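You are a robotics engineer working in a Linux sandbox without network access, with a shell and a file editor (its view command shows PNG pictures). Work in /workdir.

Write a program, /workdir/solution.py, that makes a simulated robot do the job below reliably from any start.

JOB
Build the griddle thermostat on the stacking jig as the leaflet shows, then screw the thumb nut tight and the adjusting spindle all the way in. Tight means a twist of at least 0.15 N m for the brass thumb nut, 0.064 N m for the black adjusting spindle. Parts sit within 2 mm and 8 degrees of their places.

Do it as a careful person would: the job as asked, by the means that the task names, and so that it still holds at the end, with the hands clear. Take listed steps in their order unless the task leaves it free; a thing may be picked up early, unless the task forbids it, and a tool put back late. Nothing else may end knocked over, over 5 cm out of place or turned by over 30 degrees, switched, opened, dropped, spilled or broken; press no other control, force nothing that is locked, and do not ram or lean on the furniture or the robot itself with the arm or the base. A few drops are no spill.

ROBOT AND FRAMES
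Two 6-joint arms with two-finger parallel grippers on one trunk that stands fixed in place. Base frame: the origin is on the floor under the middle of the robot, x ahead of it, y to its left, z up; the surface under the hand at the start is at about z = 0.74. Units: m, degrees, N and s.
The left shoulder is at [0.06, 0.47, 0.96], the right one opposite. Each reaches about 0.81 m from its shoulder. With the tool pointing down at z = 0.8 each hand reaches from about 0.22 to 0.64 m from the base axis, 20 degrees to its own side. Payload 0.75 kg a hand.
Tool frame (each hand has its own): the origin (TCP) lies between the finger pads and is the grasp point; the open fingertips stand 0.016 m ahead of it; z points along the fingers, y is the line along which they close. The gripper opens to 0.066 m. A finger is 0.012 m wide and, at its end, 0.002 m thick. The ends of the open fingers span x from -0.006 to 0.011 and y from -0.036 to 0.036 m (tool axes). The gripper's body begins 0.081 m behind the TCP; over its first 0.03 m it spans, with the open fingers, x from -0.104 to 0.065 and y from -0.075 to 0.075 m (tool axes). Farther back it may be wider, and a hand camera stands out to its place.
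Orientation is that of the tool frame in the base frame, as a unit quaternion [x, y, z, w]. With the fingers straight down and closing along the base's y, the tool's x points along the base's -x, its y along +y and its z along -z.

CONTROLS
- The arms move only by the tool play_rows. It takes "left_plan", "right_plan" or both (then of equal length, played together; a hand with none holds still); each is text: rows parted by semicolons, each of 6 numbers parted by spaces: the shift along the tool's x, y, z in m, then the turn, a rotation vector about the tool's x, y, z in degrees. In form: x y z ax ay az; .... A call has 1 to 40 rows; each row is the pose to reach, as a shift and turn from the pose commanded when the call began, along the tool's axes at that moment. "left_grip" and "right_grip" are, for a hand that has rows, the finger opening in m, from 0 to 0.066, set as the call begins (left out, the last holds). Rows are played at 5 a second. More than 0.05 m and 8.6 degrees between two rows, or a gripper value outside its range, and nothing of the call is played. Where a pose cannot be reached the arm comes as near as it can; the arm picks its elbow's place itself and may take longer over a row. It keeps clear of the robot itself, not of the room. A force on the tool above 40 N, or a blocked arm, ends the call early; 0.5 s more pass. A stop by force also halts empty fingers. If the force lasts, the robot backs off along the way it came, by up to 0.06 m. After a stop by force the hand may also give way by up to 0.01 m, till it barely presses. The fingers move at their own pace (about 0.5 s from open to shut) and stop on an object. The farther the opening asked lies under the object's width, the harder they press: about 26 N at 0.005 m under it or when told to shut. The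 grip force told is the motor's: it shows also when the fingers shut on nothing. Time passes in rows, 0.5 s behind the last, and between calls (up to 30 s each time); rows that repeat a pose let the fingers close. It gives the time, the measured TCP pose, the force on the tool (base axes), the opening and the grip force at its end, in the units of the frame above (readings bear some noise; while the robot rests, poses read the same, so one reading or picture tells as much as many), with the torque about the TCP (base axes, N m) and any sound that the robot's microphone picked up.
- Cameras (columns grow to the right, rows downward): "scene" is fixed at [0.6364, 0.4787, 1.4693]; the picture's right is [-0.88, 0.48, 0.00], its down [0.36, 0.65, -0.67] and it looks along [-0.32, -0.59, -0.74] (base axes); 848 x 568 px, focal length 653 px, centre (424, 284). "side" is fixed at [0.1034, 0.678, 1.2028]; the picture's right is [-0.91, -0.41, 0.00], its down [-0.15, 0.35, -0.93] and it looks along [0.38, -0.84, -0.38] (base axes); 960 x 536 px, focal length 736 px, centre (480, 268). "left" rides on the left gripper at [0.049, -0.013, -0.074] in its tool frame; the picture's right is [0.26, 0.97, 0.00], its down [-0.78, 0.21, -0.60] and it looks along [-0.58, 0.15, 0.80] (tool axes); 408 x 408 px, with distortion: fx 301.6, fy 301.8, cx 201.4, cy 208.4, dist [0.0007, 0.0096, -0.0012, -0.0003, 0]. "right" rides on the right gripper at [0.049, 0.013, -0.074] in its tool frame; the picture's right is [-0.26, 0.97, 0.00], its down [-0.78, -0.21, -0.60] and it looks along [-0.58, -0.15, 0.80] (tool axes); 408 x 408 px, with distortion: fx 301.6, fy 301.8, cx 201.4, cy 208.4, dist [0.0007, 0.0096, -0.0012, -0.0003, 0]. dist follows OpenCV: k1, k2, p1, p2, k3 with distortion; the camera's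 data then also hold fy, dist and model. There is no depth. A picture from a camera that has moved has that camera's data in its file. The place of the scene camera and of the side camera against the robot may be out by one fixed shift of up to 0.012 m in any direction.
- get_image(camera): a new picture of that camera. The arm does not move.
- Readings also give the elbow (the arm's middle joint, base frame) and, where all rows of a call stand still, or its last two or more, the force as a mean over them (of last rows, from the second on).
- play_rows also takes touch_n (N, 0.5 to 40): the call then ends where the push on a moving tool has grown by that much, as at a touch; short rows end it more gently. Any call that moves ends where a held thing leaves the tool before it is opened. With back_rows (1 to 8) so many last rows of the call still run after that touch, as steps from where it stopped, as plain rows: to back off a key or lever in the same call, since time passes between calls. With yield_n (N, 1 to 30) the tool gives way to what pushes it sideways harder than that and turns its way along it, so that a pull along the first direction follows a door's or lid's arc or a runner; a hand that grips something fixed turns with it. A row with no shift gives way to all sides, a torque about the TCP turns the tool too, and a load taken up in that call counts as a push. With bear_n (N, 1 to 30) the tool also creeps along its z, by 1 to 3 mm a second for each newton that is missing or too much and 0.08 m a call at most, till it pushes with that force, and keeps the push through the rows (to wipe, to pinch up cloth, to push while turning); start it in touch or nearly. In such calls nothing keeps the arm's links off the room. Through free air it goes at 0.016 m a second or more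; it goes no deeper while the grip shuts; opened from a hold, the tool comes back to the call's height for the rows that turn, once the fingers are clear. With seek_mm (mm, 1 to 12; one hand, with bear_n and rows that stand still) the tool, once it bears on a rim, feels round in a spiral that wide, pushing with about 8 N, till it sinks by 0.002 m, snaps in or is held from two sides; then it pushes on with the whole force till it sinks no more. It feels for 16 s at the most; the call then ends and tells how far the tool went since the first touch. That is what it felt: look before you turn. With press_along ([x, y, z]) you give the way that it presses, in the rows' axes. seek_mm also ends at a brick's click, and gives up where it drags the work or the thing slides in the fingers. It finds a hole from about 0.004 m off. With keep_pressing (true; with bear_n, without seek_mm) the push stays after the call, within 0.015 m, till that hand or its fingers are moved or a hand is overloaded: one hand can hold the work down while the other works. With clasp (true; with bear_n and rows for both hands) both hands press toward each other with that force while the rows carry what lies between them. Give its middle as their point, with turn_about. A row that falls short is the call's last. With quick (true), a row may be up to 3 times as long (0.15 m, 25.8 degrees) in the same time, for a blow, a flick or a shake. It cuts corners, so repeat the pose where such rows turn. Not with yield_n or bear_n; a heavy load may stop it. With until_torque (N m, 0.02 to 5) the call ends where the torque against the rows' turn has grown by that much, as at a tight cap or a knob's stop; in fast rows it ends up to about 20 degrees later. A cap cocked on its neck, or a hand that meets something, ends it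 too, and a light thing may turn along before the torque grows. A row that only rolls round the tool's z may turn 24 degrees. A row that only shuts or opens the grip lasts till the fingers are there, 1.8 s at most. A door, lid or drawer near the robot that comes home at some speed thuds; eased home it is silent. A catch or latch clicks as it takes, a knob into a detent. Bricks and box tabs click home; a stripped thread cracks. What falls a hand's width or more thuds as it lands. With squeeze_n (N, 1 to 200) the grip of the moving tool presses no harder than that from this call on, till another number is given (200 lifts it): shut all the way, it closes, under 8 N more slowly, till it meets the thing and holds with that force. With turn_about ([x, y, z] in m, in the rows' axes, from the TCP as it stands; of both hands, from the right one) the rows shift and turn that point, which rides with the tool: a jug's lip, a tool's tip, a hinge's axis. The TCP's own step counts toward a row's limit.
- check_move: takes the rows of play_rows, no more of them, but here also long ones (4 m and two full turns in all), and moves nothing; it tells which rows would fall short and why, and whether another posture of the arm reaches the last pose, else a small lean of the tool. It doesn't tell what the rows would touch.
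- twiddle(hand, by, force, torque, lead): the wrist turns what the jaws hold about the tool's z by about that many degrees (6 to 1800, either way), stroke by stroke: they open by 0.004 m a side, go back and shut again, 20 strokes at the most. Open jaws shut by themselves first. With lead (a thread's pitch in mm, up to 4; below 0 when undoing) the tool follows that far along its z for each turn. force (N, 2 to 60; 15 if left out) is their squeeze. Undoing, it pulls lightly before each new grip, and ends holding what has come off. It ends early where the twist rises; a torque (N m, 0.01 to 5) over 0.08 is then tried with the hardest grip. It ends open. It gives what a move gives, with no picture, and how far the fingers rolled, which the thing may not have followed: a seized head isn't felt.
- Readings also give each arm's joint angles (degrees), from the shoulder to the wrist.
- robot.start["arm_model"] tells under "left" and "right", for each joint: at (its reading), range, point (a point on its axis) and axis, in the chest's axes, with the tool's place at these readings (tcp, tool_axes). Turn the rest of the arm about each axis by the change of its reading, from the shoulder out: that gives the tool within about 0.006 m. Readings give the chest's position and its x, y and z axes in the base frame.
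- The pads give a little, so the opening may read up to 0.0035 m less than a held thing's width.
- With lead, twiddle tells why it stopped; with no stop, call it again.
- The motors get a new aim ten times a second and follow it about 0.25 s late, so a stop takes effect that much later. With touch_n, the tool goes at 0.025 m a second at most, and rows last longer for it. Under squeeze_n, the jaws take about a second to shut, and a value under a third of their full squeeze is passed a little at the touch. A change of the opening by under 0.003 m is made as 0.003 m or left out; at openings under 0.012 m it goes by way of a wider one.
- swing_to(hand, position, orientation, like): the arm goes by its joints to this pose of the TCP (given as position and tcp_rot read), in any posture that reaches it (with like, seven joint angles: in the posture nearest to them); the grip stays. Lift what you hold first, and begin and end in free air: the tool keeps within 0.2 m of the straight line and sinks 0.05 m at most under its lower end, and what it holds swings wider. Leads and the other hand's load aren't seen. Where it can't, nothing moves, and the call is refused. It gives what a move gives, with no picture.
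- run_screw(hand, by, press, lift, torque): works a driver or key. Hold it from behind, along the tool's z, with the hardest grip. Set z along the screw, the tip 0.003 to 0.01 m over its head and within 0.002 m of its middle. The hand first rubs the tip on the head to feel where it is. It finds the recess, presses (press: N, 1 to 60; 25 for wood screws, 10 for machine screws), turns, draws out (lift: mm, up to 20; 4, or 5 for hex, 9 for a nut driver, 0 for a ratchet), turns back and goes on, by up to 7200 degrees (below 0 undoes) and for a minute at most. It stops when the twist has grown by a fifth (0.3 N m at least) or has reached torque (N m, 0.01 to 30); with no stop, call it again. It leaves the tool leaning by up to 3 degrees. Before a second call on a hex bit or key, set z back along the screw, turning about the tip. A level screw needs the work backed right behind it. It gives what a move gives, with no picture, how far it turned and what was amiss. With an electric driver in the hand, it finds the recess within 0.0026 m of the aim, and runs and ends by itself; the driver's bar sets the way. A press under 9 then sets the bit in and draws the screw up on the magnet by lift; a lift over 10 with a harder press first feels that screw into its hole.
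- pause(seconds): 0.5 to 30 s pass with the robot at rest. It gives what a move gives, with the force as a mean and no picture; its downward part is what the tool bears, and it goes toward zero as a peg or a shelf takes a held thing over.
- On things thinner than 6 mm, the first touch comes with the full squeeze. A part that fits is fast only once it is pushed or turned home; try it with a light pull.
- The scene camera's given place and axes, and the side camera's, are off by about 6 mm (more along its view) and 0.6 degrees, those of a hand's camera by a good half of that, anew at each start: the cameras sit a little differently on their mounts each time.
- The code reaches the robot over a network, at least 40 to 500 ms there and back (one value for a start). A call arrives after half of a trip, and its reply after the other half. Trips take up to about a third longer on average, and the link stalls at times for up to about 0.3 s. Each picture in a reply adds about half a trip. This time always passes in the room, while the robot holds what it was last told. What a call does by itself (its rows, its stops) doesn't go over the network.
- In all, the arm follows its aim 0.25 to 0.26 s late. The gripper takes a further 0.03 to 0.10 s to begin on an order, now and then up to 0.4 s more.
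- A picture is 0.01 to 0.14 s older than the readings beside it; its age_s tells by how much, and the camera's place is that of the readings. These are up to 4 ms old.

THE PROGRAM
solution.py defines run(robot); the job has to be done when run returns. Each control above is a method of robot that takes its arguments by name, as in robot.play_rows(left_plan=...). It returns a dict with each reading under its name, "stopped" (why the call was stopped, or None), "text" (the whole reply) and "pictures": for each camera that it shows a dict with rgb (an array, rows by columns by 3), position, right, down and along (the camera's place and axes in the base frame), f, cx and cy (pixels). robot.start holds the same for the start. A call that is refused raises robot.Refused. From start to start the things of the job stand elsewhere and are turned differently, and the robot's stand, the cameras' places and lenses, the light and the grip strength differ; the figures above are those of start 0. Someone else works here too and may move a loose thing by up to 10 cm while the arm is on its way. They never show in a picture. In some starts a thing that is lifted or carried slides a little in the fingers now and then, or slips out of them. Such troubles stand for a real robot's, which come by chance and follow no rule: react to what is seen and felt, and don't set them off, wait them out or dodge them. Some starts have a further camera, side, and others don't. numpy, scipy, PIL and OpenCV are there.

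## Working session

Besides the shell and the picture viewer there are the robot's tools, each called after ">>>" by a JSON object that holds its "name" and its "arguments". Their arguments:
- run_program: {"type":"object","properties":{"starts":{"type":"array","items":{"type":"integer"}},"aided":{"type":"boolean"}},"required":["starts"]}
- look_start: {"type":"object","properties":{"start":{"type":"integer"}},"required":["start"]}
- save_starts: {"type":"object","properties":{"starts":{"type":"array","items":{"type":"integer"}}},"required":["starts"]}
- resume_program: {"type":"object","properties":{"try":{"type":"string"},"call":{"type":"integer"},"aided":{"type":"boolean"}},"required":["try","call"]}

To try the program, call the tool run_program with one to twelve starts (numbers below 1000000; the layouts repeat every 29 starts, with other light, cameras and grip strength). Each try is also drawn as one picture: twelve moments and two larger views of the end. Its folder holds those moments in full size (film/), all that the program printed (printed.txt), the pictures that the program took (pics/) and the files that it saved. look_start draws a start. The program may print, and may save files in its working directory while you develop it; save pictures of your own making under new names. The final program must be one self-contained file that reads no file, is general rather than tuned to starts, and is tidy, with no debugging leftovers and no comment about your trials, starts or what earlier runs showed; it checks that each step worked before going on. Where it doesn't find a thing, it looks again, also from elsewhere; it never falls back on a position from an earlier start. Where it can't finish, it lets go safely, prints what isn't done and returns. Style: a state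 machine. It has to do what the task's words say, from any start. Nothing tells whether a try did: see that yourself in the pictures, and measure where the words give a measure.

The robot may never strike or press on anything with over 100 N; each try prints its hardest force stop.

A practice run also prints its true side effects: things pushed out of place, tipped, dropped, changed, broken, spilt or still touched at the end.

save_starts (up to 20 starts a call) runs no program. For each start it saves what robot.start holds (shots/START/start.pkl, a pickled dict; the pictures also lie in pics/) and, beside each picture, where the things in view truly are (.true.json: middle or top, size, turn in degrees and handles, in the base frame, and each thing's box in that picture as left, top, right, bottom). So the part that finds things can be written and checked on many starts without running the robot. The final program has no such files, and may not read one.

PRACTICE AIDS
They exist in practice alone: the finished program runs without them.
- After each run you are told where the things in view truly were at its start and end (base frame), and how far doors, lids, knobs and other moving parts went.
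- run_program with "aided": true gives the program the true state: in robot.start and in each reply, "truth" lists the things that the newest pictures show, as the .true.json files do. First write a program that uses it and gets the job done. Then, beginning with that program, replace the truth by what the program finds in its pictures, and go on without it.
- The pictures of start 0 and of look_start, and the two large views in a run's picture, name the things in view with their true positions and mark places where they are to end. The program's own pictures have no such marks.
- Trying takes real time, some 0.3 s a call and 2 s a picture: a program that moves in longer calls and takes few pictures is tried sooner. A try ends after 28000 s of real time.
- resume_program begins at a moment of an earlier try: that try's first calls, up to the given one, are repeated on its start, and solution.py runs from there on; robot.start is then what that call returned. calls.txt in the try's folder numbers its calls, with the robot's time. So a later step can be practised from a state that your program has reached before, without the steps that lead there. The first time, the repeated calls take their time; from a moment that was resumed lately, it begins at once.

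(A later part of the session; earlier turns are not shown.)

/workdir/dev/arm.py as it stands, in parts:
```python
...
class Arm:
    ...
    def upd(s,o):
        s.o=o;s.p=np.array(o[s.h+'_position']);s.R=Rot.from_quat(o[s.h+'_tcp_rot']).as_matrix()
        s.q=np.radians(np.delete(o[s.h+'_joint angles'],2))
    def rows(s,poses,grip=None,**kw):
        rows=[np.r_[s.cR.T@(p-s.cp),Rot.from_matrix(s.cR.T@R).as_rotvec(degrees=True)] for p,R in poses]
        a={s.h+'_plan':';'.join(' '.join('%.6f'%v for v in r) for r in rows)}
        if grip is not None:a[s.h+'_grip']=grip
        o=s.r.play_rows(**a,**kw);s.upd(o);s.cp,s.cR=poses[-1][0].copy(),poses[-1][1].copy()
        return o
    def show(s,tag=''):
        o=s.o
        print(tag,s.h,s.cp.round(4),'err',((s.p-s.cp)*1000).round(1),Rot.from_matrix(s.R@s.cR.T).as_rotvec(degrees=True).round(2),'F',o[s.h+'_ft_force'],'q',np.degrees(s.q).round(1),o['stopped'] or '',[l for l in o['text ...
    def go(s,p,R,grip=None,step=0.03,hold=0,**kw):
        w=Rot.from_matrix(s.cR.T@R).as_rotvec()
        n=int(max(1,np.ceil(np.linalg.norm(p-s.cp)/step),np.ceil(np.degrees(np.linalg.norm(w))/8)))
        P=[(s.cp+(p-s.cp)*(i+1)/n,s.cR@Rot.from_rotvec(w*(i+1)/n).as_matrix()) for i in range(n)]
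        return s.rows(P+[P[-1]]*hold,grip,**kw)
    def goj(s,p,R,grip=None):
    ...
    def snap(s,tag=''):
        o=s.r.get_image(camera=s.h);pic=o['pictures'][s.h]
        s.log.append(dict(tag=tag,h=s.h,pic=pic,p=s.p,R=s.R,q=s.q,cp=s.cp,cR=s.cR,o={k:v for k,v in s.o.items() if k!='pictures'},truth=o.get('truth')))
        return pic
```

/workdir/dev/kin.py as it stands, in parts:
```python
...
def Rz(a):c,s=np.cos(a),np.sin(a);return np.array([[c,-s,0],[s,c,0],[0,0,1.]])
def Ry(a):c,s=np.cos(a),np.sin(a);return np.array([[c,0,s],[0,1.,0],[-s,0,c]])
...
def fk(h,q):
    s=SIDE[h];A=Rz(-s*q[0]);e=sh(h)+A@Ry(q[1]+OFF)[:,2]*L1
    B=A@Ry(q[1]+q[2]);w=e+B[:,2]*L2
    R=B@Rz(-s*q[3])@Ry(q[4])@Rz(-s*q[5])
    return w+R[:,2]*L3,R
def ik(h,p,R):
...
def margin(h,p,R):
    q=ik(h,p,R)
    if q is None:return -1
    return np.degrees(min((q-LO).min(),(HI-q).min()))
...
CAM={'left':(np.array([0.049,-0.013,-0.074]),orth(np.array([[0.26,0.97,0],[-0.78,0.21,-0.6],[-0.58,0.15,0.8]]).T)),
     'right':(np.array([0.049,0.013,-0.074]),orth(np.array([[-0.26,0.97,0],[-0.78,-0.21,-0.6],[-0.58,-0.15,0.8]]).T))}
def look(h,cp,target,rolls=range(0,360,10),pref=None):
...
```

```bash
cd /workdir; cat > /tmp/a.py <<'E'
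import pickle,numpy as np,glob
np.set_printoptions(suppress=True,linewidth=250,precision=1)
for f in sorted(glob.glob('runs/*/log.pkl'))[-2:]:
    rec=pickle.load(open(f,'rb'));print(f)
    for j in range(6):
        r=[x for x in rec if x[0]==j]
        q0=r[-1][1][j]
        if j==0:print('cmd ',np.degrees([x[1][j]-q0 for x in r]))
        print('meas',j,np.degrees([x[2][j]-q0 for x in r]))
        print('   others range',np.ptp(np.degrees([x[2] for x in r]),axis=0))
    print(np.diff([x[4] for x in rec[:10]]))
E
python3 /tmp/a.py
```

```text
runs/005_start0/log.pkl
cmd  [ 0.5  1.   1.5  2.   2.5  3.   2.5  2.   1.5  1.   0.5  0.  -0.5 -1.  -1.5 -2.  -2.5 -3.  -2.5 -2.  -1.5 -1.  -0.5  0. ]
meas 0 [ 0.3  0.8  1.2  1.8  2.4  2.8  2.9  2.2  1.7  1.3  0.7  0.2 -0.3 -0.8 -1.3 -1.8 -2.3 -2.8 -2.7 -2.1 -1.7 -1.3 -0.6 -0.2]
   others range [5.7 0.5 0.9 0.4 0.9 0.4]
meas 1 [ 0.6  1.3  1.6  1.8  2.3  2.8  2.9  2.9  2.9  2.9  2.3  1.8  1.2  1.   0.1 -0.7 -0.9 -1.4 -1.4 -1.4 -1.4 -0.9 -0.2  0.2]
   others range [0.1 4.3 0.9 0.3 1.1 0.2]
meas 2 [-0.5 -0.2  0.6  1.4  1.9  2.7  2.6  2.1  1.8  0.9  0.3  0.2 -0.4 -0.7 -1.1 -1.8 -2.3 -2.5 -2.5 -1.7 -1.7 -0.9 -0.5 -0.1]
   others range [0.  0.5 5.2 0.3 1.  0. ]
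meas 3 [ 0.5  0.7  1.   1.8  2.   2.5  2.6  1.9  1.3  0.9  0.3 -0.2 -0.7 -1.2 -1.3 -1.8 -2.3 -2.7 -2.8 -2.5 -1.8 -1.2 -0.8 -0.4]
   others range [0.1 0.2 1.  5.4 1.  0.4]
meas 4 [ 0.5  1.1  1.5  1.8  2.1  3.   2.6  2.1  1.5  0.8  0.5  0.4 -0.2 -0.9 -0.9 -1.9 -2.2 -2.4 -2.4 -2.  -1.9 -1.1 -1.2  0.3]
   others range [0.  0.1 0.7 0.4 5.4 0. ]
meas 5 [ 0.4  0.4  1.2  1.8  1.9  2.8  2.8  2.5  1.7  1.5  0.6  0.3  0.2 -0.5 -1.2 -1.6 -2.  -2.6 -2.6 -2.2 -1.9 -1.2 -1.2 -0.3]
   others range [0.  0.1 0.4 0.4 0.6 5.4]
[1.  0.9 0.9 0.8 0.8 0.8 0.8 0.8 0.8]
runs/005_start1/log.pkl
cmd  [ 0.5  1.   1.5  2.   2.5  3.   2.5  2.   1.5  1.   0.5  0.  -0.5 -1.  -1.5 -2.  -2.5 -3.  -2.5 -2.  -1.5 -1.  -0.5  0. ]
meas 0 [ 0.3  0.6  1.3  1.7  2.2  2.7  2.7  2.1  1.8  1.2  0.7  0.2 -0.3 -0.7 -1.2 -1.8 -2.1 -2.8 -2.9 -2.2 -1.7 -1.3 -0.7 -0.4]
   others range [5.6 0.2 0.8 0.4 0.9 0.5]
meas 1 [ 0.6  0.6  1.3  2.   2.5  2.8  2.9  2.9  2.9  2.7  2.3  1.8  0.8  0.3  0.1 -0.4 -0.8 -1.5 -1.6 -1.6 -1.6 -1.4 -0.8 -0.1]
   others range [0.2 4.5 0.5 0.5 1.  0.2]
meas 2 [ 0.2  0.2  1.   1.6  2.3  2.5  2.5  2.   1.8  1.5  1.2  0.5 -0.1 -0.4 -0.9 -1.8 -2.  -2.8 -2.7 -2.1 -1.2 -0.3 -0.3  0.9]
   others range [0.  0.4 5.3 0.3 1.2 0. ]
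meas 3 [ 0.6  0.9  1.5  1.7  2.4  3.   2.9  2.2  1.4  1.2  0.6  0.4 -0.2 -0.8 -1.4 -1.5 -2.1 -2.7 -2.5 -2.3 -1.4 -1.1 -0.4 -0.1]
   others range [0.1 0.1 0.7 5.7 1.  0.3]
meas 4 [-0.2  0.7  0.8  1.7  2.3  2.3  2.7  2.3  1.7  0.8  0.8 -0.1 -1.1 -0.8 -1.6 -2.3 -2.6 -2.9 -3.1 -2.  -1.7 -1.1 -0.6 -0.8]
   others range [0.  0.1 0.6 0.4 5.8 0. ]
meas 5 [ 0.2  0.9  0.9  1.6  2.4  2.4  2.4  2.2  2.   1.2  0.9  0.2 -0.1 -0.5 -1.2 -1.3 -1.9 -2.7 -2.6 -2.3 -2.  -1.2 -0.9 -0.2]
   others range [0.  0.  0.5 0.4 0.9 5.1]
[0.8 0.8 0.8 0.8 0.8 0.8 0.9 0.8 0.8]
```

```bash
cd /workdir; cat > /tmp/a.py <<'E'
import pickle,numpy as np,glob,sys
sys.path.insert(0,'dev');from kin import *
np.set_printoptions(suppress=True,linewidth=250,precision=1)
f='runs/005_start0/log.pkl'
rec=pickle.load(open(f,'rb'));print(f)
for x in rec[:24]+rec[24:36]+rec[120:144]:
    p,R=fk('right',x[1]);A=Rz(np.radians(46.8))
    print(x[0],np.degrees(x[2]-x[1]),A.T@(x[3]-p)*1000,(fk('right',x[2])[0]-x[3])*1000,x[5])
E
python3 /tmp/a.py
```

```text
runs/005_start0/log.pkl
0 [-0.2  0.3 -0.8 -0.4  1.   0.5] [-0.6 -3.3  1. ] [ 0.1  0.  -0.3] [-8.5, -8.9, 0.2]
0 [-0.2  0.3 -0.7 -0.3  0.4  0.3] [ 1.2 -3.1  1.1] [-0.2  0.  -0.5] [-4.3, -4.7, -0.3]
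0 [-0.3  0.4 -0.9 -0.1  1.1  0.1] [-0.6 -3.1  0.8] [ 0.3 -0.2 -0.7] [-8.7, -9.9, -0.6]
0 [-0.2  0.4 -0.7 -0.2  0.5  0.1] [ 0.6 -2.9  0.3] [-0.2  0.2 -0.9] [2.5, 2.4, 0.7]
0 [-0.1  0.4 -0.8 -0.5  0.9  0.1] [-0.5 -3.  -0.3] [-0.1  0.5 -0. ] [-7.2, -8.6, -0.8]
0 [-0.2  0.4 -0.7 -0.2  0.4  0.1] [ 1.  -2.7  0.3] [-0.   0.1 -0.8] [-1.4, -2.7, 1.1]
0 [ 0.4  0.4 -0.9 -0.4  0.6  0.1] [0.3 2.9 0.1] [0.1 0.7 0.4] [-4.7, -5.7, -0.3]
0 [ 0.2  0.5 -1.  -0.2  0.9  0.1] [ 0.1  1.1 -0.1] [-0.3  0.5 -0.1] [-7.3, -8.0, -0.8]
0 [ 0.2  0.5 -1.  -0.2  0.8  0.1] [0.3 1.6 0.1] [ 0.2  0.3 -0.2] [-5.1, -4.2, 0.3]
0 [ 0.3  0.6 -1.1 -0.2  0.9  0.1] [0.3 2.5 0. ] [-0.1  0.3 -0.7] [-2.8, -3.7, 1.2]
0 [ 0.2  0.6 -1.1 -0.2  0.8  0.1] [ 0.5  2.  -0.2] [ 0.5  0.1 -0.4] [1.1, 0.5, 0.0]
0 [ 0.2  0.6 -1.2 -0.3  0.8  0.1] [ 0.7  1.3 -0.1] [0.4 0.5 0.1] [0.7, 1.0, 1.2]
0 [ 0.2  0.7 -1.2 -0.3  0.7  0.1] [ 1.3  1.5 -0.3] [ 0.3  0.1 -0.7] [1.5, 2.5, 0.5]
0 [ 0.2  0.7 -1.3 -0.3  0.8  0.1] [ 1.5  1.2 -0.3] [-0.   0.2 -0.2] [-1.8, -0.4, 0.8]
0 [ 0.2  0.7 -1.  -0.3  0.5  0.1] [ 0.8  1.3 -1.9] [ 0.3  0.4 -0.1] [4.5, 4.6, 1.1]
0 [ 0.2  0.8 -1.1 -0.3  0.6  0.1] [ 1.1  1.3 -2. ] [ 0.1  0.1 -0.6] [-1.7, -1.1, -0.3]
0 [ 0.2  0.8 -1.2 -0.3  0.7  0.1] [ 1.1  1.4 -2. ] [ 0.2  0.1 -0.1] [-1.0, -1.0, 0.0]
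0 [ 0.2  0.8 -1.1 -0.3  0.7  0.1] [ 1.   2.1 -2.3] [ 0.6 -0.6 -0.4] [4.4, 4.9, 0.6]
0 [-0.2  0.8 -1.1 -0.3  0.7  0.2] [ 0.7 -2.6 -2.3] [ 0.3 -0.3 -0.4] [-0.4, -1.5, 0.0]
0 [-0.1  0.7 -0.9 -0.4  0.6  0.2] [ 0.5 -2.5 -2.4] [-0.2  0.2 -0.3] [3.5, 3.1, 1.1]
0 [-0.2  0.7 -0.4 -0.3  0.4  0.2] [-1.  -3.2 -4.9] [-0.1  0.3 -0.7] [1.1, 0.8, -0.6]
0 [-0.3  0.7 -0.4 -0.2  0.2  0.2] [-0.4 -3.3 -4.9] [ 0.5 -0.2 -0.5] [0.4, 1.0, -0.1]
0 [-0.1  0.7 -0.6 -0.2  0.6  0.2] [-0.8 -1.7 -4.5] [ 0.   0.2 -0. ] [-4.3, -5.3, -1.3]
0 [-0.2  0.6 -0.8 -0.2  0.8  0.2] [-0.6 -2.7 -2.4] [ 0.2  0.2 -0. ] [0.5, 0.4, 0.2]
1 [-0.2  0.1 -0.7 -0.2  0.3  0.2] [ 1.7 -2.5  2.8] [ 0.2 -0.   0. ] [-0.7, -0.3, 0.9]
1 [-0.2  0.3 -0.6  0.   0.7 -0. ] [-0.4 -1.8  0.8] [ 0.2 -0.  -1.1] [-4.1, -5.7, 0.6]
1 [-0.2  0.1 -0.7 -0.3  0.6 -0. ] [ 0.6 -2.7  2.9] [ 0.3 -0.  -0.3] [-5.1, -6.3, 1.9]
1 [-0.2 -0.2 -0.5 -0.2  0.2  0.1] [ 1.7 -2.   5.6] [ 0.6 -0.3 -0.8] [0.5, 1.4, 2.6]
1 [-0.2 -0.2 -0.4 -0.1  0.1  0.1] [ 1.7 -2.   5. ] [ 0.3 -0.1 -0.7] [0.8, 2.3, 1.9]
1 [-0.2 -0.2 -0.4 -0.1  0.1  0.1] [ 1.7 -1.6  5.1] [ 0.7 -0.4 -0.7] [-0.5, -0.4, 2.1]
1 [-0.2  0.4 -0.4 -0.1  0.6  0.1] [-0.8 -1.8 -1.3] [ 0.1 -0.6 -1.2] [-1.7, -2.7, 0.1]
1 [-0.2  0.9 -0.4 -0.1  0.5  0.1] [-1.5 -1.8 -6.7] [ 0.2 -0.5 -1.1] [1.5, 0.7, -0.3]
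1 [-0.2  1.4 -0.4  0.   0.4  0.1] [ -2.2  -1.6 -11.9] [ 0.2 -0.3 -1.1] [3.9, 3.6, -2.0]
1 [-0.1  1.9 -0.5 -0.2  0.4  0.1] [ -3.2  -2.1 -17.2] [-0.1  0.7 -0.6] [2.4, 3.0, -2.3]
1 [-0.1  1.8 -0.5 -0.3  0.4  0.1] [ -3.   -2.4 -16.8] [0.  0.7 0. ] [5.8, 4.7, -1.9]
1 [-0.1  1.8 -0.4 -0.3  0.4 -0. ] [ -2.6  -2.5 -16.6] [-0.5  0.3 -0.8] [4.6, 5.8, -1.8]
5 [ 0.   0.3  0.1  0.   0.1 -0.1] [-1.3 -0.  -3.8] [-0.   0.3 -0.2] [1.2, 1.2, 0.7]
5 [ 0.   0.3  0.1 -0.1 -0.1 -0.6] [-0.9 -0.1 -3.7] [ 0.3  0.2 -0.2] [0.6, 2.0, 0.5]
5 [ 0.   0.3  0.1 -0.1  0.2 -0.3] [-1.7 -0.1 -3.9] [ 0.2  0.1 -0.2] [-4.2, -4.3, 0.6]
5 [ 0.   0.3  0.1 -0.2 -0.2 -0.2] [-0.5 -0.8 -3.5] [ 0.   0.5 -0.3] [0.3, -0.2, -0.4]
5 [ 0.   0.4 -0.  -0.1  0.2 -0.6] [-1.5 -0.2 -3.8] [ 0.2  0.2 -0.8] [-4.5, -4.0, -0.2]
5 [ 0.   0.3  0.1 -0.2 -0.2 -0.2] [-0.4 -0.8 -3.5] [-0.1  0.4 -0.3] [2.8, 2.3, 0.5]
5 [ 0.   0.3  0.1 -0.3 -0.2  0.3] [-0.5 -0.8 -3.6] [ 0.2  0.2 -0.2] [-1.2, -0.8, -0.5]
5 [ 0.   0.3  0.1 -0.3 -0.1  0.5] [-0.6 -0.8 -3.7] [ 0.   0.1 -0.1] [-1.8, -1.5, 1.0]
5 [ 0.   0.3  0.1 -0.1 -0.1  0.2] [-0.6 -0.4 -3.7] [-0.1  0.2 -0.2] [-0.8, -0.6, -0.1]
5 [ 0.   0.3  0.1 -0.1 -0.1  0.5] [-0.7 -0.4 -3.8] [-0.   0.3 -0.1] [-1.6, -0.8, 0.5]
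5 [ 0.   0.3  0.1  0.  -0.1  0.1] [-0.6 -0.2 -4. ] [-0.2  0.3  0.1] [-0.4, -1.2, 0.4]
5 [ 0.   0.4  0.1  0.  -0.   0.3] [-0.9 -0.2 -4.1] [-0.3  0.2 -0.9] [-2.8, -2.9, -0.5]
5 [ 0.   0.3  0.1 -0.4 -0.   0.7] [-1.  -1.5 -3.9] [-0.1  0.3 -0. ] [-1.1, -1.0, 0.9]
5 [ 0.   0.4 -0.  -0.3  0.2  0.5] [-1.5 -1.2 -4. ] [-0.2  0.4 -0.6] [-5.8, -6.2, -0.2]
5 [ 0.   0.3  0.3 -0.1 -0.4  0.3] [-0.7 -0.4 -4.7] [ 0.1  0.5 -0.1] [4.3, 4.7, 1.0]
5 [ 0.   0.4  0.2 -0.1 -0.1  0.4] [-1.3 -0.4 -4.9] [-0.   0.3 -0.6] [-1.9, -1.6, -0.2]
5 [ 0.   0.3  0.2 -0.1  0.2  0.5] [-1.7 -0.4 -4.7] [-0.3 -0.  -0. ] [-0.8, 0.4, 0.4]
5 [ 0.   0.3  0.2 -0.4 -0.1  0.4] [-1.  -1.2 -4.3] [-0.   0.2 -0.1] [2.2, 2.6, 0.7]
5 [ 0.   0.4 -0.  -0.1  0.2 -0.1] [-1.1 -0.3 -3.6] [-0.2 -0.  -1. ] [-1.4, -0.7, 1.6]
5 [ 0.   0.4 -0.  -0.3 -0.  -0.2] [-0.8 -1.  -3.5] [-0.   0.3 -0.9] [-0.7, -1.1, -0.2]
5 [ 0.   0.4 -0.  -0.1  0.1 -0.4] [-0.9 -0.4 -3.5] [-0.2  0.1 -1. ] [0.9, 1.3, 0.4]
5 [ 0.   0.4 -0.1 -0.1  0.2 -0.2] [-1.  -0.4 -3.6] [-0.1  0.3 -0.4] [-3.6, -4.1, -0.5]
5 [ 0.   0.4 -0.1 -0.1  0.2 -0.7] [-1.  -0.4 -3.6] [-0.1  0.3 -0.4] [-4.2, -4.1, -0.7]
5 [ 0.   0.4 -0.1 -0.1 -0.  -0.3] [-0.4 -0.5 -3.5] [-0.1  0.4 -0.3] [-1.0, -1.2, 0.2]
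```

```bash
cd /workdir; cat > solution.py <<'E'
import sys; sys.path.insert(0,'/workdir/dev')
from arm import *
np.set_printoptions(suppress=True,linewidth=200,precision=2)
def run(robot):
    L=Arm(robot,'left');A=Arm(robot,'right');t0=time.time()
    Z=Rz(np.radians(45))
    R=Z@Ry(np.pi-np.radians(15))
    p=np.array([0.485,-0.02,0.87])
    A.goj(p,R);A.show()
    def sh(tag): print(tag,'%.1f'%A.o['t'],'cmd',Z.T@(A.cp-p)*1000,'pos',(Z.T@(A.p-p)*1000).round(1),'rot',(Z.T@Rot.from_matrix(A.R@R.T).as_rotvec(degrees=True)).round(1),np.degrees(A.q),A.o['stopped'] or '')
    for i in range(6): A.rows([(p,R)]);sh('zero')
    for i in range(4): A.rows([(p,R)]*5);sh('zero5')
    for i in range(10): A.rows([(p+Z@[0,0.0005*(i+1),0],R)]);sh('tan')
    for i in range(8): A.rows([(p+Z@[0,0.005+0.0005*(i+1),0],R)]*4);sh('tan4')
    for i in range(8): A.rows([(p+Z@[0,0.009+0.0005*(i+1),0],R)],touch_n=20);sh('tanT')
    c=A.cp
    for i in range(10): A.rows([(c+Z@[-0.0005*(i+1),0,0],R)]);sh('rad')
    c=A.cp
    for i in range(14): A.rows([(c+Z@[0,0,-0.001*(i+1)],R)]);sh('down')
    for i in range(3): A.upd(robot.pause(seconds=1));sh('pause')
    print(time.time()-t0)
E
```

```text
(no output)
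```

>>> {"name": "run_program", "arguments": {"starts": [2]}}

```text
start 2: the program ran to its end; ended at 72 s after 64 calls; force stops 0; side effects: none; picture: runs/006_start2/film.png
truly, at the start (base frame, m): stud bracket middle [0.294, -0.009, 0.762], turned -78.0 degrees; grey bimetal strip middle [0.48, 0.177, 0.762], turned -90.0 degrees; brown ceramic tube middle [0.337, -0.104, 0.753], turned -9.0 degrees; white ceramic ring middle [0.432, -0.106, 0.744], turned 156.0 degrees; brass contact spring middle [0.522, 0.184, 0.762], turned -90.0 degrees; white ceramic ring middle [0.574, -0.345, 0.744], turned -7.0 degrees; copper contact spring middle [0.407, 0.078, 0.746], turned 101.0 degrees; white ceramic ring middle [0.631, -0.171, 0.744], turned -107.0 degrees; steel top bridge middle [0.526, -0.233, 0.763], turned -86.0 degrees; brass thumb nut middle [0.475, -0.059, 0.746], turned -174.0 degrees; black adjusting spindle middle [0.394, -0.2, 0.749], turned -9.0 degrees; leaflet middle [0.736, 0.082, 0.873], turned -97.0 degrees
truly, at the end (base frame, m): stud bracket middle [0.294, -0.009, 0.762], turned -78.0 degrees; grey bimetal strip middle [0.48, 0.177, 0.762], turned -90.0 degrees; brown ceramic tube middle [0.337, -0.104, 0.753], turned -9.0 degrees; white ceramic ring middle [0.432, -0.106, 0.744], turned 156.0 degrees; brass contact spring middle [0.522, 0.184, 0.762], turned -90.0 degrees; white ceramic ring middle [0.574, -0.345, 0.744], turned -7.0 degrees; copper contact spring middle [0.407, 0.078, 0.746], turned 101.0 degrees; white ceramic ring middle [0.631, -0.171, 0.744], turned -107.0 degrees; steel top bridge middle [0.526, -0.233, 0.763], turned -86.0 degrees; brass thumb nut middle [0.475, -0.059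, 0.746], turned -174.0 degrees; black adjusting spindle middle [0.394, -0.2, 0.749], turned -9.0 degrees; leaflet middle [0.736, 0.082, 0.873], turned -97.0 degrees
1.  68.5  3. ] 
rad 49.0 cmd [-2.5 13.   0. ] pos [-1.5  9.8 -6.2] rot [-0.3  1.  -0.1] [47.8 51.7 46.2 -1.  68.1  3. ] 
rad 50.0 cmd [-3. 13.  0.] pos [ -3.    9.8 -10.2] rot [-0.3  1.2 -0. ] [47.8 51.7 46.9 -1.  67.6  3. ] 
rad 50.9 cmd [-3.5 13.   0. ] pos [ -3.4   9.6 -11.1] rot [-0.2  1.3 -0. ] [47.9 51.7 47.2 -1.  67.6  3. ] 
rad 51.8 cmd [-4. 13.  0.] pos [ -4.9   9.6 -14.2] rot [-0.3  1.6  0.1] [47.9 51.7 47.8 -1.  67.2  3. ] 
rad 52.8 cmd [-4.5 13.   0. ] pos [ -5.    9.7 -14.1] rot [-0.3  1.6  0.1] [47.9 51.7 47.8 -1.  67.2  3. ] 
rad 53.7 cmd [-5. 13.  0.] pos [ -5.4   9.6 -14.5] rot [-0.3  1.6  0.1] [47.9 51.6 47.9 -1.  67.2  3.1] 
down 54.7 cmd [-5. 13. -1.] pos [ -5.7   9.9 -16.5] rot [-0.3  1.7  0.1] [47.9 51.6 48.3 -1.  66.8  3.1] 
down 55.6 cmd [-5. 13. -2.] pos [ -6.5   9.8 -18.3] rot [-0.3  1.7  0.1] [47.9 51.6 48.7 -1.  66.5  3.1] 
down 56.5 cmd [-5. 13. -3.] pos [ -7.1  10.1 -19.3] rot [-0.3  1.8  0. ] [47.9 51.5 49.1 -1.  66.3  3.1] 
down 57.5 cmd [-5. 13. -4.] pos [ -7.1  10.2 -19.1] rot [-0.3  1.7  0.1] [47.9 51.5 49.1 -1.  66.2  3.1] 
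down 58.4 cmd [-5. 13. -5.] pos [ -7.4   9.8 -21. ] rot [-0.3  1.8  0. ] [47.9 51.5 49.5 -1.  65.9  3.1] 
down 59.4 cmd [-5. 13. -6.] pos [ -7.4   9.9 -20.8] rot [-0.3  1.7  0.1] [47.9 51.4 49.5 -1.  65.9  3.1] 
down 60.3 cmd [-5. 13. -7.] pos [ -7.1  10.  -20.6] rot [-0.3  1.6  0.1] [47.9 51.4 49.5 -1.  65.8  3.1] 
down 61.2 cmd [-5. 13. -8.] pos [ -7.1  10.  -20.5] rot [-0.3  1.6  0.1] [47.9 51.4 49.5 -1.  65.8  3.1] 
down 62.2 cmd [-5. 13. -9.] pos [ -6.7  10.1 -20.4] rot [-0.3  1.4  0.1] [47.9 51.4 49.5 -1.  65.7  3.1] 
down 63.1 cmd [ -5.  13. -10.] pos [ -6.5  10.2 -20.2] rot [-0.3  1.4  0.1] [47.9 51.4 49.5 -1.  65.7  3.1] 
down 64.1 cmd [ -5.  13. -11.] pos [ -6.2  10.2 -20. ] rot [-0.3  1.4  0.1] [47.9 51.4 49.5 -1.  65.6  3.1] 
down 65.0 cmd [ -5.  13. -12.] pos [ -6.1  10.  -19.8] rot [-0.3  1.3 -0. ] [47.9 51.4 49.5 -1.  65.6  3.1] 
down 66.0 cmd [ -5.  13. -13.] pos [ -4.5  10.5 -19.5] rot [-0.2  0.9 -0. ] [47.9 51.4 49.5 -1.  65.1  3.1] 
down 66.9 cmd [ -5.  13. -14.] pos [ -4.4  10.5 -19.8] rot [-0.2  0.9 -0. ] [47.9 51.4 49.6 -1.  65.   3.1] 
pause 68.6 cmd [ -5.  13. -14.] pos [ -4.4  10.5 -19.8] rot [-0.2  0.9 -0. ] [47.9 51.4 49.6 -1.  65.   3.1] 
pause 70.4 cmd [ -5.  13. -14.] pos [ -4.4  10.5 -19.7] rot [-0.2  0.9 -0. ] [47.9 51.4 49.6 -1.  65.   3.1] 
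pause 72.1 cmd [ -5.  13. -14.] pos [ -4.4  10.5 -19.7] rot [-0.2  0.9 -0. ] [47.9 51.4 49.6 -1.  65.   3.1] 
31.922197103500366
```

```bash
cd /workdir; head -46 runs/006_start2/printed.txt
```

```text
 right [ 0.48 -0.02  0.87] err [-0.6 -4.7 -2.5] [-0.78  0.54 -0.52] F [-8.2, -8.2, -0.6] q [46.6 50.7 47.5 -0.8 67.8  2.3]  
zero 3.2 cmd [0. 0. 0.] pos [-2.2 -2.9 -2.1] rot [-0.2  0.7 -0.5] [46.6 50.9 47.1 -0.8 67.8  2.2] 
zero 4.2 cmd [0. 0. 0.] pos [-2.1 -2.9 -2.1] rot [-0.2  0.7 -0.5] [46.6 50.9 47.1 -0.8 67.8  2.2] 
zero 5.1 cmd [0. 0. 0.] pos [-2.  -2.8 -2.1] rot [-0.2  0.7 -0.5] [46.6 50.9 47.  -0.8 67.8  2.2] 
zero 6.0 cmd [0. 0. 0.] pos [-1.8 -2.8 -2.1] rot [-0.2  0.7 -0.5] [46.6 50.9 47.  -0.8 67.8  2.2] 
zero 7.0 cmd [0. 0. 0.] pos [-1.8 -2.8 -2.1] rot [-0.2  0.7 -0.5] [46.6 50.9 47.  -0.8 67.8  2.2] 
zero 7.9 cmd [0. 0. 0.] pos [-1.7 -2.7 -2.1] rot [-0.2  0.7 -0.5] [46.6 51.  47.  -0.8 67.8  2.2] 
zero5 9.7 cmd [0. 0. 0.] pos [-1.8 -2.7 -2.2] rot [-0.2  0.6 -0.4] [46.6 51.  46.9 -0.8 67.8  2.1] 
zero5 11.4 cmd [0. 0. 0.] pos [-1.7 -2.7 -2.2] rot [-0.2  0.6 -0.4] [46.6 51.  46.9 -0.8 67.8  2.1] 
zero5 13.2 cmd [0. 0. 0.] pos [-1.6 -2.6 -2.3] rot [-0.2  0.6 -0.4] [46.6 51.  46.9 -0.8 67.8  2.1] 
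zero5 14.9 cmd [0. 0. 0.] pos [-1.6 -2.5 -2.4] rot [-0.2  0.6 -0.4] [46.6 51.1 46.8 -0.8 67.8  2.1] 
tan 15.8 cmd [-0.   0.5  0. ] pos [-1.6 -2.6 -2.4] rot [-0.2  0.6 -0.4] [46.6 51.1 46.8 -0.8 67.8  2.1] 
tan 16.8 cmd [-0.  1.  0.] pos [-1.6 -2.5 -1.8] rot [-0.2  0.7 -0.4] [46.6 51.1 46.7 -0.8 68.   2.1] 
tan 17.7 cmd [0.  1.5 0. ] pos [-1.5 -2.5 -1.7] rot [-0.2  0.7 -0.4] [46.6 51.1 46.6 -0.8 68.   2.1] 
tan 18.7 cmd [0. 2. 0.] pos [-1.3 -2.1 -1.3] rot [-0.2  0.6 -0.4] [46.7 51.1 46.5 -0.8 68.   2.1] 
tan 19.6 cmd [-0.   2.5  0. ] pos [-1.1 -2.  -1.3] rot [-0.2  0.6 -0.4] [46.7 51.1 46.5 -0.8 68.   2.1] 
tan 20.6 cmd [-0.  3.  0.] pos [-0.7 -1.8 -1.7] rot [-0.2  0.6 -0.2] [46.7 51.3 46.2 -0.8 68.1  2.1] 
tan 21.5 cmd [0.  3.5 0. ] pos [ 0.4 -0.1 -1.2] rot [-0.2  0.6 -0.1] [46.9 51.5 45.7 -0.8 68.4  2.1] 
tan 22.4 cmd [0. 4. 0.] pos [ 0.4  0.3 -1.2] rot [-0.2  0.6 -0.1] [46.9 51.5 45.7 -0.8 68.4  2.1] 
tan 23.4 cmd [-0.   4.5  0. ] pos [ 0.1  0.7 -1.1] rot [-0.2  0.7 -0.1] [46.9 51.5 45.7 -0.8 68.4  2.1] 
tan 24.3 cmd [-0.  5.  0.] pos [ 0.2  0.8 -1.1] rot [-0.2  0.7 -0.1] [46.9 51.6 45.6 -0.8 68.4  2.1] 
tan4 25.9 cmd [0.  5.5 0. ] pos [ 0.5  1.8 -1.1] rot [-0.1  0.6  0. ] [47.  51.6 45.6 -0.8 68.4  2.1] 
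tan4 27.4 cmd [0. 6. 0.] pos [ 0.2  2.3 -1.3] rot [-0.2  0.5  0. ] [47.1 51.6 45.6 -0.8 68.4  2.2] 
tan4 28.9 cmd [0.  6.5 0. ] pos [ 0.2  3.  -1.4] rot [-0.1  0.5 -0.1] [47.2 51.6 45.6 -0.8 68.4  2.3] 
tan4 30.5 cmd [-0.  7.  0.] pos [ 0.3  3.3 -1.4] rot [-0.1  0.5 -0.1] [47.2 51.6 45.6 -0.8 68.4  2.3] 
tan4 32.0 cmd [-0.   7.5  0. ] pos [ 0.4  3.4 -1.7] rot [-0.2  0.5  0. ] [47.2 51.6 45.6 -0.8 68.3  2.3] 
tan4 33.6 cmd [0. 8. 0.] pos [ 0.4  3.5 -1.9] rot [-0.2  0.5  0. ] [47.2 51.6 45.6 -0.8 68.3  2.4] 
tan4 35.1 cmd [0.  8.5 0. ] pos [ 0.4  4.4 -2. ] rot [-0.2  0.5 -0. ] [47.3 51.6 45.7 -0.9 68.3  2.5] 
tan4 36.7 cmd [-0.  9.  0.] pos [ 0.3  4.5 -2.2] rot [-0.2  0.7 -0. ] [47.3 51.7 45.7 -0.9 68.3  2.5] 
tanT 37.7 cmd [-0.   9.5  0. ] pos [ 0.3  5.2 -2.3] rot [-0.2  0.7 -0. ] [47.4 51.7 45.7 -0.9 68.3  2.6] 
tanT 38.6 cmd [ 0. 10.  0.] pos [ 0.1  5.9 -2.4] rot [-0.2  0.7 -0. ] [47.5 51.7 45.7 -0.9 68.4  2.7] 
tanT 39.6 cmd [ 0.  10.5  0. ] pos [ 0.1  6.5 -2.4] rot [-0.2  0.7 -0. ] [47.5 51.7 45.7 -0.9 68.4  2.7] 
tanT 40.5 cmd [-0. 11.  0.] pos [-0.1  7.  -2.6] rot [-0.2  0.7 -0. ] [47.6 51.7 45.7 -0.9 68.4  2.8] 
tanT 41.5 cmd [-0.  11.5  0. ] pos [-0.1  7.4 -2.6] rot [-0.2  0.7 -0. ] [47.6 51.7 45.7 -1.  68.4  2.8] 
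tanT 42.4 cmd [-0. 12.  0.] pos [-0.5  9.  -2.8] rot [-0.3  0.8 -0.1] [47.8 51.7 45.7 -1.  68.5  3. ] 
tanT 43.4 cmd [ 0.  12.5  0. ] pos [-0.4  9.1 -2.7] rot [-0.3  0.8 -0.1] [47.8 51.7 45.6 -1.  68.5  3. ] 
tanT 44.3 cmd [ 0. 13.  0.] pos [-0.3  9.2 -1.9] rot [-0.3  0.7 -0.1] [47.8 51.7 45.5 -1.  68.6  3. ] 
rad 45.2 cmd [-0.5 13.   0. ] pos [-0.2  9.3 -1.8] rot [-0.3  0.7 -0.1] [47.8 51.7 45.4 -1.  68.7  3. ] 
rad 46.2 cmd [-1. 13.  0.] pos [ 0.3  9.5 -1.5] rot [-0.2  0.7 -0.1] [47.8 51.7 45.4 -1.  68.5  3. ] 
rad 47.1 cmd [-1.5 13.   0. ] pos [ 0.3  9.6 -1.6] rot [-0.2  0.7 -0.1] [47.8 51.7 45.4 -1.  68.5  3. ] 
rad 48.1 cmd [-2. 13.  0.] pos [ 0.2  9.7 -1.8] rot [-0.2  0.7 -0.1] [47.8 51.7 45.5 -1.  68.5  3. ] 
rad 49.0 cmd [-2.5 13.   0. ] pos [-1.5  9.8 -6.2] rot [-0.3  1.  -0.1] [47.8 51.7 46.2 -1.  68.1  3. ] 
rad 50.0 cmd [-3. 13.  0.] pos [ -3.    9.8 -10.2] rot [-0.3  1.2 -0. ] [47.8 51.7 46.9 -1.  67.6  3. ] 
rad 50.9 cmd [-3.5 13.   0. ] pos [ -3.4   9.6 -11.1] rot [-0.2  1.3 -0. ] [47.9 51.7 47.2 -1.  67.6  3. ] 
rad 51.8 cmd [-4. 13.  0.] pos [ -4.9   9.6 -14.2] rot [-0.3  1.6  0.1] [47.9 51.7 47.8 -1.  67.2  3. ] 
rad 52.8 cmd [-4.5 13.   0. ] pos [ -5.    9.7 -14.1] rot [-0.3  1.6  0.1] [47.9 51.7 47.8 -1.  67.2  3. ] 
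```

```bash
cd /workdir; cat >> dev/kin.py <<'E'
def jac(h,q):
    p,R=fk(h,q);J=np.zeros((6,6))
    for j in range(6):
        d=q.copy();d[j]+=1e-6;p2,R2=fk(h,d);J[:3,j]=(p2-p)/1e-6;J[3:,j]=Rot.from_matrix(R2@R.T).as_rotvec()/1e-6
    return J
E
python3 -c "import matplotlib; print(matplotlib.__version__)"; cat > dev/plot.py <<'E'
import numpy as np, cv2
COL=[(200,0,0),(0,150,0),(0,0,220),(200,120,0),(160,0,160),(0,150,150),(0,0,0)]
def plot(series,title='',w=500,h=300,line=True):
    im=np.full((h,w,3),255,np.uint8)
    X=np.concatenate([np.asarray(s[0],float) for s in series]);Y=np.concatenate([np.asarray(s[1],float) for s in series])
    x0,x1,y0,y1=X.min(),X.max()+1e-9,Y.min(),Y.max()+1e-9
    f=lambda x,y:(int(50+(x-x0)/(x1-x0)*(w-60)),int(h-20-(y-y0)/(y1-y0)*(h-40)))
    for v in np.linspace(y0,y1,5):cv2.line(im,f(x0,v),f(x1,v),(225,225,225));cv2.putText(im,'%.3g'%v,(0,f(x0,v)[1]+4),0,0.38,(0,0,0))
    for v in np.linspace(x0,x1,5):cv2.putText(im,'%.3g'%v,(f(v,y0)[0]-15,h-4),0,0.38,(0,0,0))
    for k,(x,y) in enumerate(series):
        P=[f(a,b) for a,b in zip(x,y)]
        for p in P:cv2.circle(im,p,2,COL[k%7],-1)
        if line:cv2.polylines(im,[np.array(P)],False,COL[k%7],1,cv2.LINE_AA)
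    cv2.putText(im,title,(55,12),0,0.45,(0,0,0));return im
def grid(ims,n,path=None):
    h=max(i.shape[0] for i in ims);w=max(i.shape[1] for i in ims)
    ims=[cv2.copyMakeBorder(i,0,h-i.shape[0],0,w-i.shape[1],0) for i in ims]
    while len(ims)%n:ims.append(ims[0]*0)
    m=np.vstack([np.hstack(ims[k:k+n]) for k in range(0,len(ims),n)])
    if path:cv2.imwrite(path,m[...,::-1])
    return m
E
cat > /tmp/a.py <<'E'
import pickle,numpy as np,glob,sys
sys.path.insert(0,'dev');from kin import *;from plot import *
ims=[]
D=[]
for f in ['runs/005_start0/log.pkl','runs/005_start1/log.pkl']:
    rec=pickle.load(open(f,'rb'))
    T=np.array([jac('right',x[2]).T@np.r_[x[5],x[6]] for x in rec]);E=np.degrees([x[2]-x[1] for x in rec]);D.append((E,T))
for j in range(6):ims.append(plot([(E[:,j],T[:,j]) for E,T in D],'tau vs err j%d'%j,line=False))
for j in (1,2,4):ims.append(plot([(range(len(E)),E[:,j]) for E,T in D],'err j%d'%j))
for j in (1,2,4):ims.append(plot([(range(len(E)),T[:,j]) for E,T in D],'tau j%d'%j))
grid(ims,3,'v/a.png')
E
python3 /tmp/a.py
```

```text
Traceback (most recent call last):
  File "<string>", line 1, in <module>
    import matplotlib; print(matplotlib.__version__)
    ^^^^^^^^^^^^^^^^^
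ModuleNotFoundError: No module named 'matplotlib'
```

View /workdir/v/a.png

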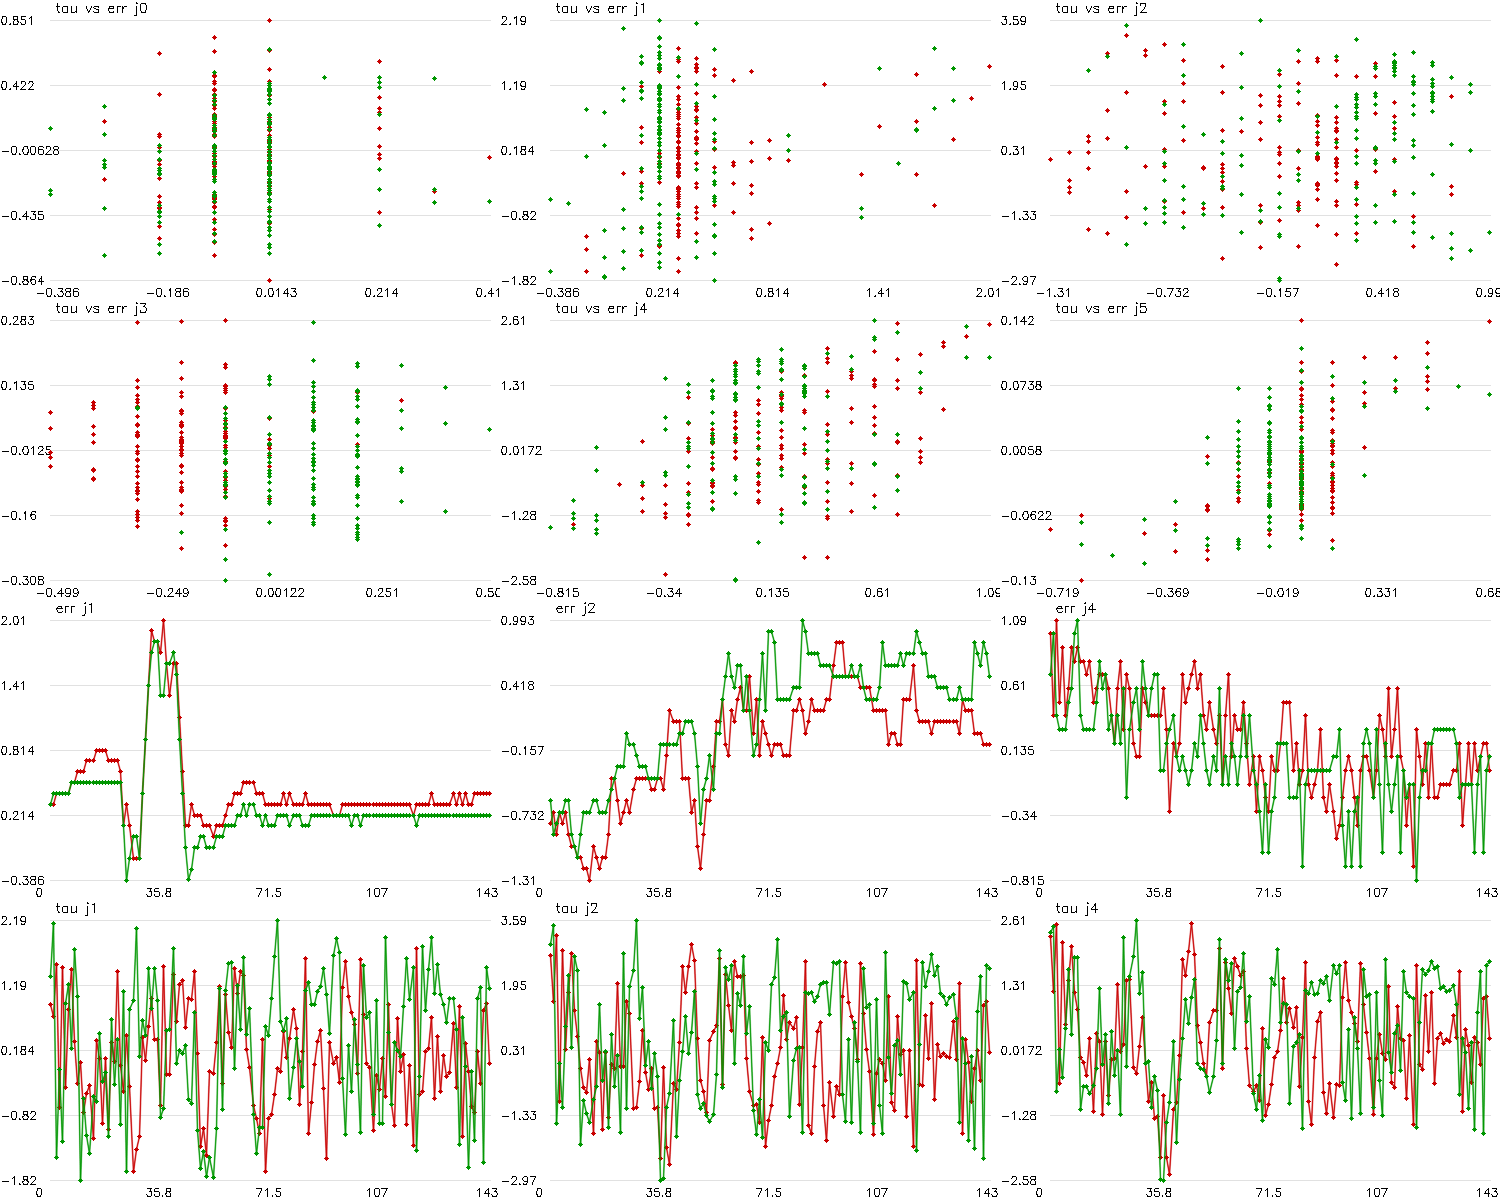

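```bash
cd /workdir; cat > solution.py <<'E'
import sys; sys.path.insert(0,'/workdir/dev')
from arm import *
np.set_printoptions(suppress=True,linewidth=200,precision=2)
def run(robot):
    L=Arm(robot,'left');A=Arm(robot,'right');t0=time.time()
    Z=Rz(np.radians(45))
    R=Z@Ry(np.pi-np.radians(15))
    p=np.array([0.485,-0.02,0.87])
    A.goj(p,R);rec=[]
    q=ik('right',p,R)
    for j,deg,n,hold,kw in [(5,0.02,1,0,{}),(5,0.1,1,0,{}),(5,0.3,1,0,{}),(5,1,1,0,{}),(5,4,1,0,{}),(5,1,8,0,{}),(5,1,1,3,{}),(0,0.01,1,0,{}),(0,0.025,1,0,{}),(0,0.1,1,0,{}),(0,0.4,1,0,{}),(0,0.4,10,0,{}),(0,0.4,1,0,dict(touch_n=30))]:
        F=[];Q=[]
        for i in range(16):
            d=np.zeros(6);d[j]=np.radians(deg)*(1 if i<8 else -1)
            P=[fk('right',q+d*(k+1)/n) for k in range(n)];q=q+d
            o=A.rows(P+P[-1:]*hold,**kw)
            F.append((Z.T@o['right_ft_force'])[0]);Q.append(np.degrees(A.q-q))
            rec.append(((j,deg,n,hold,bool(kw)),q.copy(),A.q.copy(),A.p.copy(),o['t'],o['right_ft_force'],o['right_torque']))
        Q=np.array(Q)
        print(j,deg,n,hold,kw,'dFr rms %.1f'%np.std(np.diff(F)),'dq rms',np.std(np.diff(Q,axis=0),axis=0))
    pickle.dump(rec,open('log.pkl','wb'))
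    print(time.time()-t0)
E
```

```text
(no output)
```

>>> {"name": "run_program", "arguments": {"starts": [3]}}

```text
start 3: the program ran to its end; ended at 254 s after 209 calls; force stops 0; side effects: none; picture: runs/007_start3/film.png
truly, at the start (base frame, m): stud bracket middle [0.327, -0.013, 0.762], turned -106.0 degrees; grey bimetal strip middle [0.43, 0.127, 0.762], turned -90.0 degrees; brown ceramic tube middle [0.369, -0.124, 0.753], turned 97.0 degrees; white ceramic ring middle [0.634, -0.032, 0.744], turned -67.0 degrees; brass contact spring middle [0.472, 0.134, 0.762], turned -90.0 degrees; white ceramic ring middle [0.538, -0.406, 0.744], turned -143.0 degrees; copper contact spring middle [0.442, -0.041, 0.746], turned -74.0 degrees; white ceramic ring middle [0.39, -0.454, 0.744], turned 171.0 degrees; steel top bridge middle [0.491, -0.284, 0.754], turned -90.0 degrees; brass thumb nut middle [0.427, -0.069, 0.746], turned 27.0 degrees; black adjusting spindle middle [0.579, -0.021, 0.749], turned -63.0 degrees
truly, at the end (base frame, m): stud bracket middle [0.327, -0.013, 0.762], turned -106.0 degrees; grey bimetal strip middle [0.43, 0.127, 0.762], turned -90.0 degrees; brown ceramic tube middle [0.369, -0.124, 0.753], turned 97.0 degrees; white ceramic ring middle [0.634, -0.032, 0.744], turned -67.0 degrees; brass contact spring middle [0.472, 0.134, 0.762], turned -90.0 degrees; white ceramic ring middle [0.538, -0.406, 0.744], turned -143.0 degrees; copper contact spring middle [0.442, -0.041, 0.746], turned -74.0 degrees; white ceramic ring middle [0.39, -0.454, 0.744], turned 171.0 degrees; steel top bridge middle [0.491, -0.284, 0.754], turned -90.0 degrees; brass thumb nut middle [0.427, -0.069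, 0.746], turned 27.0 degrees; black adjusting spindle middle [0.579, -0.021, 0.749], turned -63.0 degrees; leaflet middle [0.783, -0.067, 0.873], turned -86.0 degrees
5 0.02 1 0 {} dFr rms 2.2 dq rms [0.02 0.03 0.04 0.03 0.02 0.04]
5 0.1 1 0 {} dFr rms 2.8 dq rms [0.   0.02 0.06 0.02 0.09 0.1 ]
5 0.3 1 0 {} dFr rms 6.9 dq rms [0.   0.   0.02 0.13 0.17 0.24]
5 1 1 0 {} dFr rms 8.0 dq rms [0.02 0.   0.12 0.04 0.28 0.31]
5 4 1 0 {} dFr rms 7.9 dq rms [0.02 0.   0.13 0.1  0.3  0.24]
5 1 8 0 {} dFr rms 4.5 dq rms [0.02 0.   0.17 0.08 0.24 0.35]
5 1 1 3 {} dFr rms 6.9 dq rms [0.   0.   0.23 0.04 0.3  0.31]
0 0.01 1 0 {} dFr rms 4.9 dq rms [0.01 0.02 0.02 0.   0.06 0.  ]
0 0.025 1 0 {} dFr rms 2.8 dq rms [0.02 0.   0.   0.   0.   0.02]
0 0.1 1 0 {} dFr rms 5.1 dq rms [0.1  0.   0.09 0.13 0.12 0.04]
0 0.4 1 0 {} dFr rms 8.3 dq rms [0.21 0.02 0.19 0.13 0.3  0.05]
0 0.4 10 0 {} dFr rms 9.2 dq rms [0.18 0.02 0.14 0.15 0.29 0.07]
0 0.4 1 0 {'touch_n': 30} dFr rms 6.1 dq rms [0.19 0.04 0.16 0.12 0.3  0.02]
108.38183522224426
```

```bash
cd /workdir
cat > solution.py <<'E'
import sys; sys.path.insert(0,'/workdir/dev')
from arm import *
np.set_printoptions(suppress=True,linewidth=200,precision=2)
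BODY=np.array([[x,y,z] for x in(-0.135,0.07) for y in(-0.075,0.075) for z in(-0.075,-0.15)])
TIPS=np.array([[0,0.036,0.016],[0,-0.036,0.016]])
def views(h,t,dist,n,zmin,rng):
    out=[]
    for k in range(3000):
        az=rng.uniform(0,2*np.pi);el=np.radians(rng.choice([30,45,60,75,88]))
        a=-np.array([np.cos(az)*np.cos(el),np.sin(az)*np.cos(el),np.sin(el)])
        b=look(h,t-a*dist,t,rolls=[rng.uniform(0,360)])
        if b is None:continue
        _,p,R,q=b
        p=p+R@CAM[h][1][:,1]*dist*0.18
        if margin(h,p,R)<4:continue
        B=p+BODY@R.T;T=p+TIPS@R.T
        if abs(q[3])>1.4 or q[4]<0.3 or B[:,2].min()<0.83 or T[:,2].min()<zmin:continue
        X=np.vstack([B,T])
        if ((X[:,0]-0.6-(X[:,2]-0.74)*0.6)>-0.01).any():continue
        out.append((a,p,R,ik(h,p,R)))
    if not out:return []
    sel=[out[0]]
    while len(sel)<min(n,len(out)):
        sel.append(max(out,key=lambda o:min(np.linalg.norm(o[0]-s[0]) for s in sel)))
    return sorted(sel,key=lambda o:o[3][5])
def run(robot):
    L=Arm(robot,'left');A=Arm(robot,'right');t0=time.time();rng=np.random.default_rng(0)
    T={}
    for t in robot.start['truth']['things'] if isinstance(robot.start['truth'],dict) else robot.start['truth']:T.setdefault(t['name'],np.array(t['centre']))
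    off=T['grey bimetal strip']-[0.43,0.177,0.762]
    T['jig']=np.array([0.485,-0.036,0.76])+off
    T['rack']=np.array([0.45,0.18,0.76])+off
    L.goj(np.array([0.3,0.45,1.0]),Ry(np.pi))
    rec=[]
    def visit(A,name,n,dist,zmin):
        for a,p,R,q in views(A.h,T[name],dist,n,zmin,rng):
            up=np.array([0,0,0.05])
            A.go(A.cp+up,A.cR) if margin(A.h,A.cp+up,A.cR)>0 else None
            A.goj(p+up if margin(A.h,p+up,R)>0 else p,R)
            qa=A.q;A.go(p,R);rec.append((A.h,qa,ik(A.h,p,R),A.q));A.snap(name)
    visit(A,'jig',10,0.18,0.81)
    for name,n in (('stud bracket',8),('steel top bridge',8),('brass thumb nut',3),('black adjusting spindle',4),('brown ceramic tube',4),('white ceramic ring',3)):
        visit(A,name,n,0.15,0.80 if 'stud' in name else 0.785)
    A.go(A.cp+[0,0,0.04],A.cR);A.goj(np.array([0.3,-0.45,1.0]),Ry(np.pi))
    visit(L,'rack',10,0.15,0.79);visit(L,'copper contact spring',6,0.14,0.775);visit(L,'black adjusting spindle',3,0.15,0.785);visit(L,'jig',4,0.18,0.81)
    pickle.dump(A.log+L.log,open('log.pkl','wb'));pickle.dump(rec,open('rec.pkl','wb'))
    print(time.time()-t0)
E
```

```text
(no output)
```

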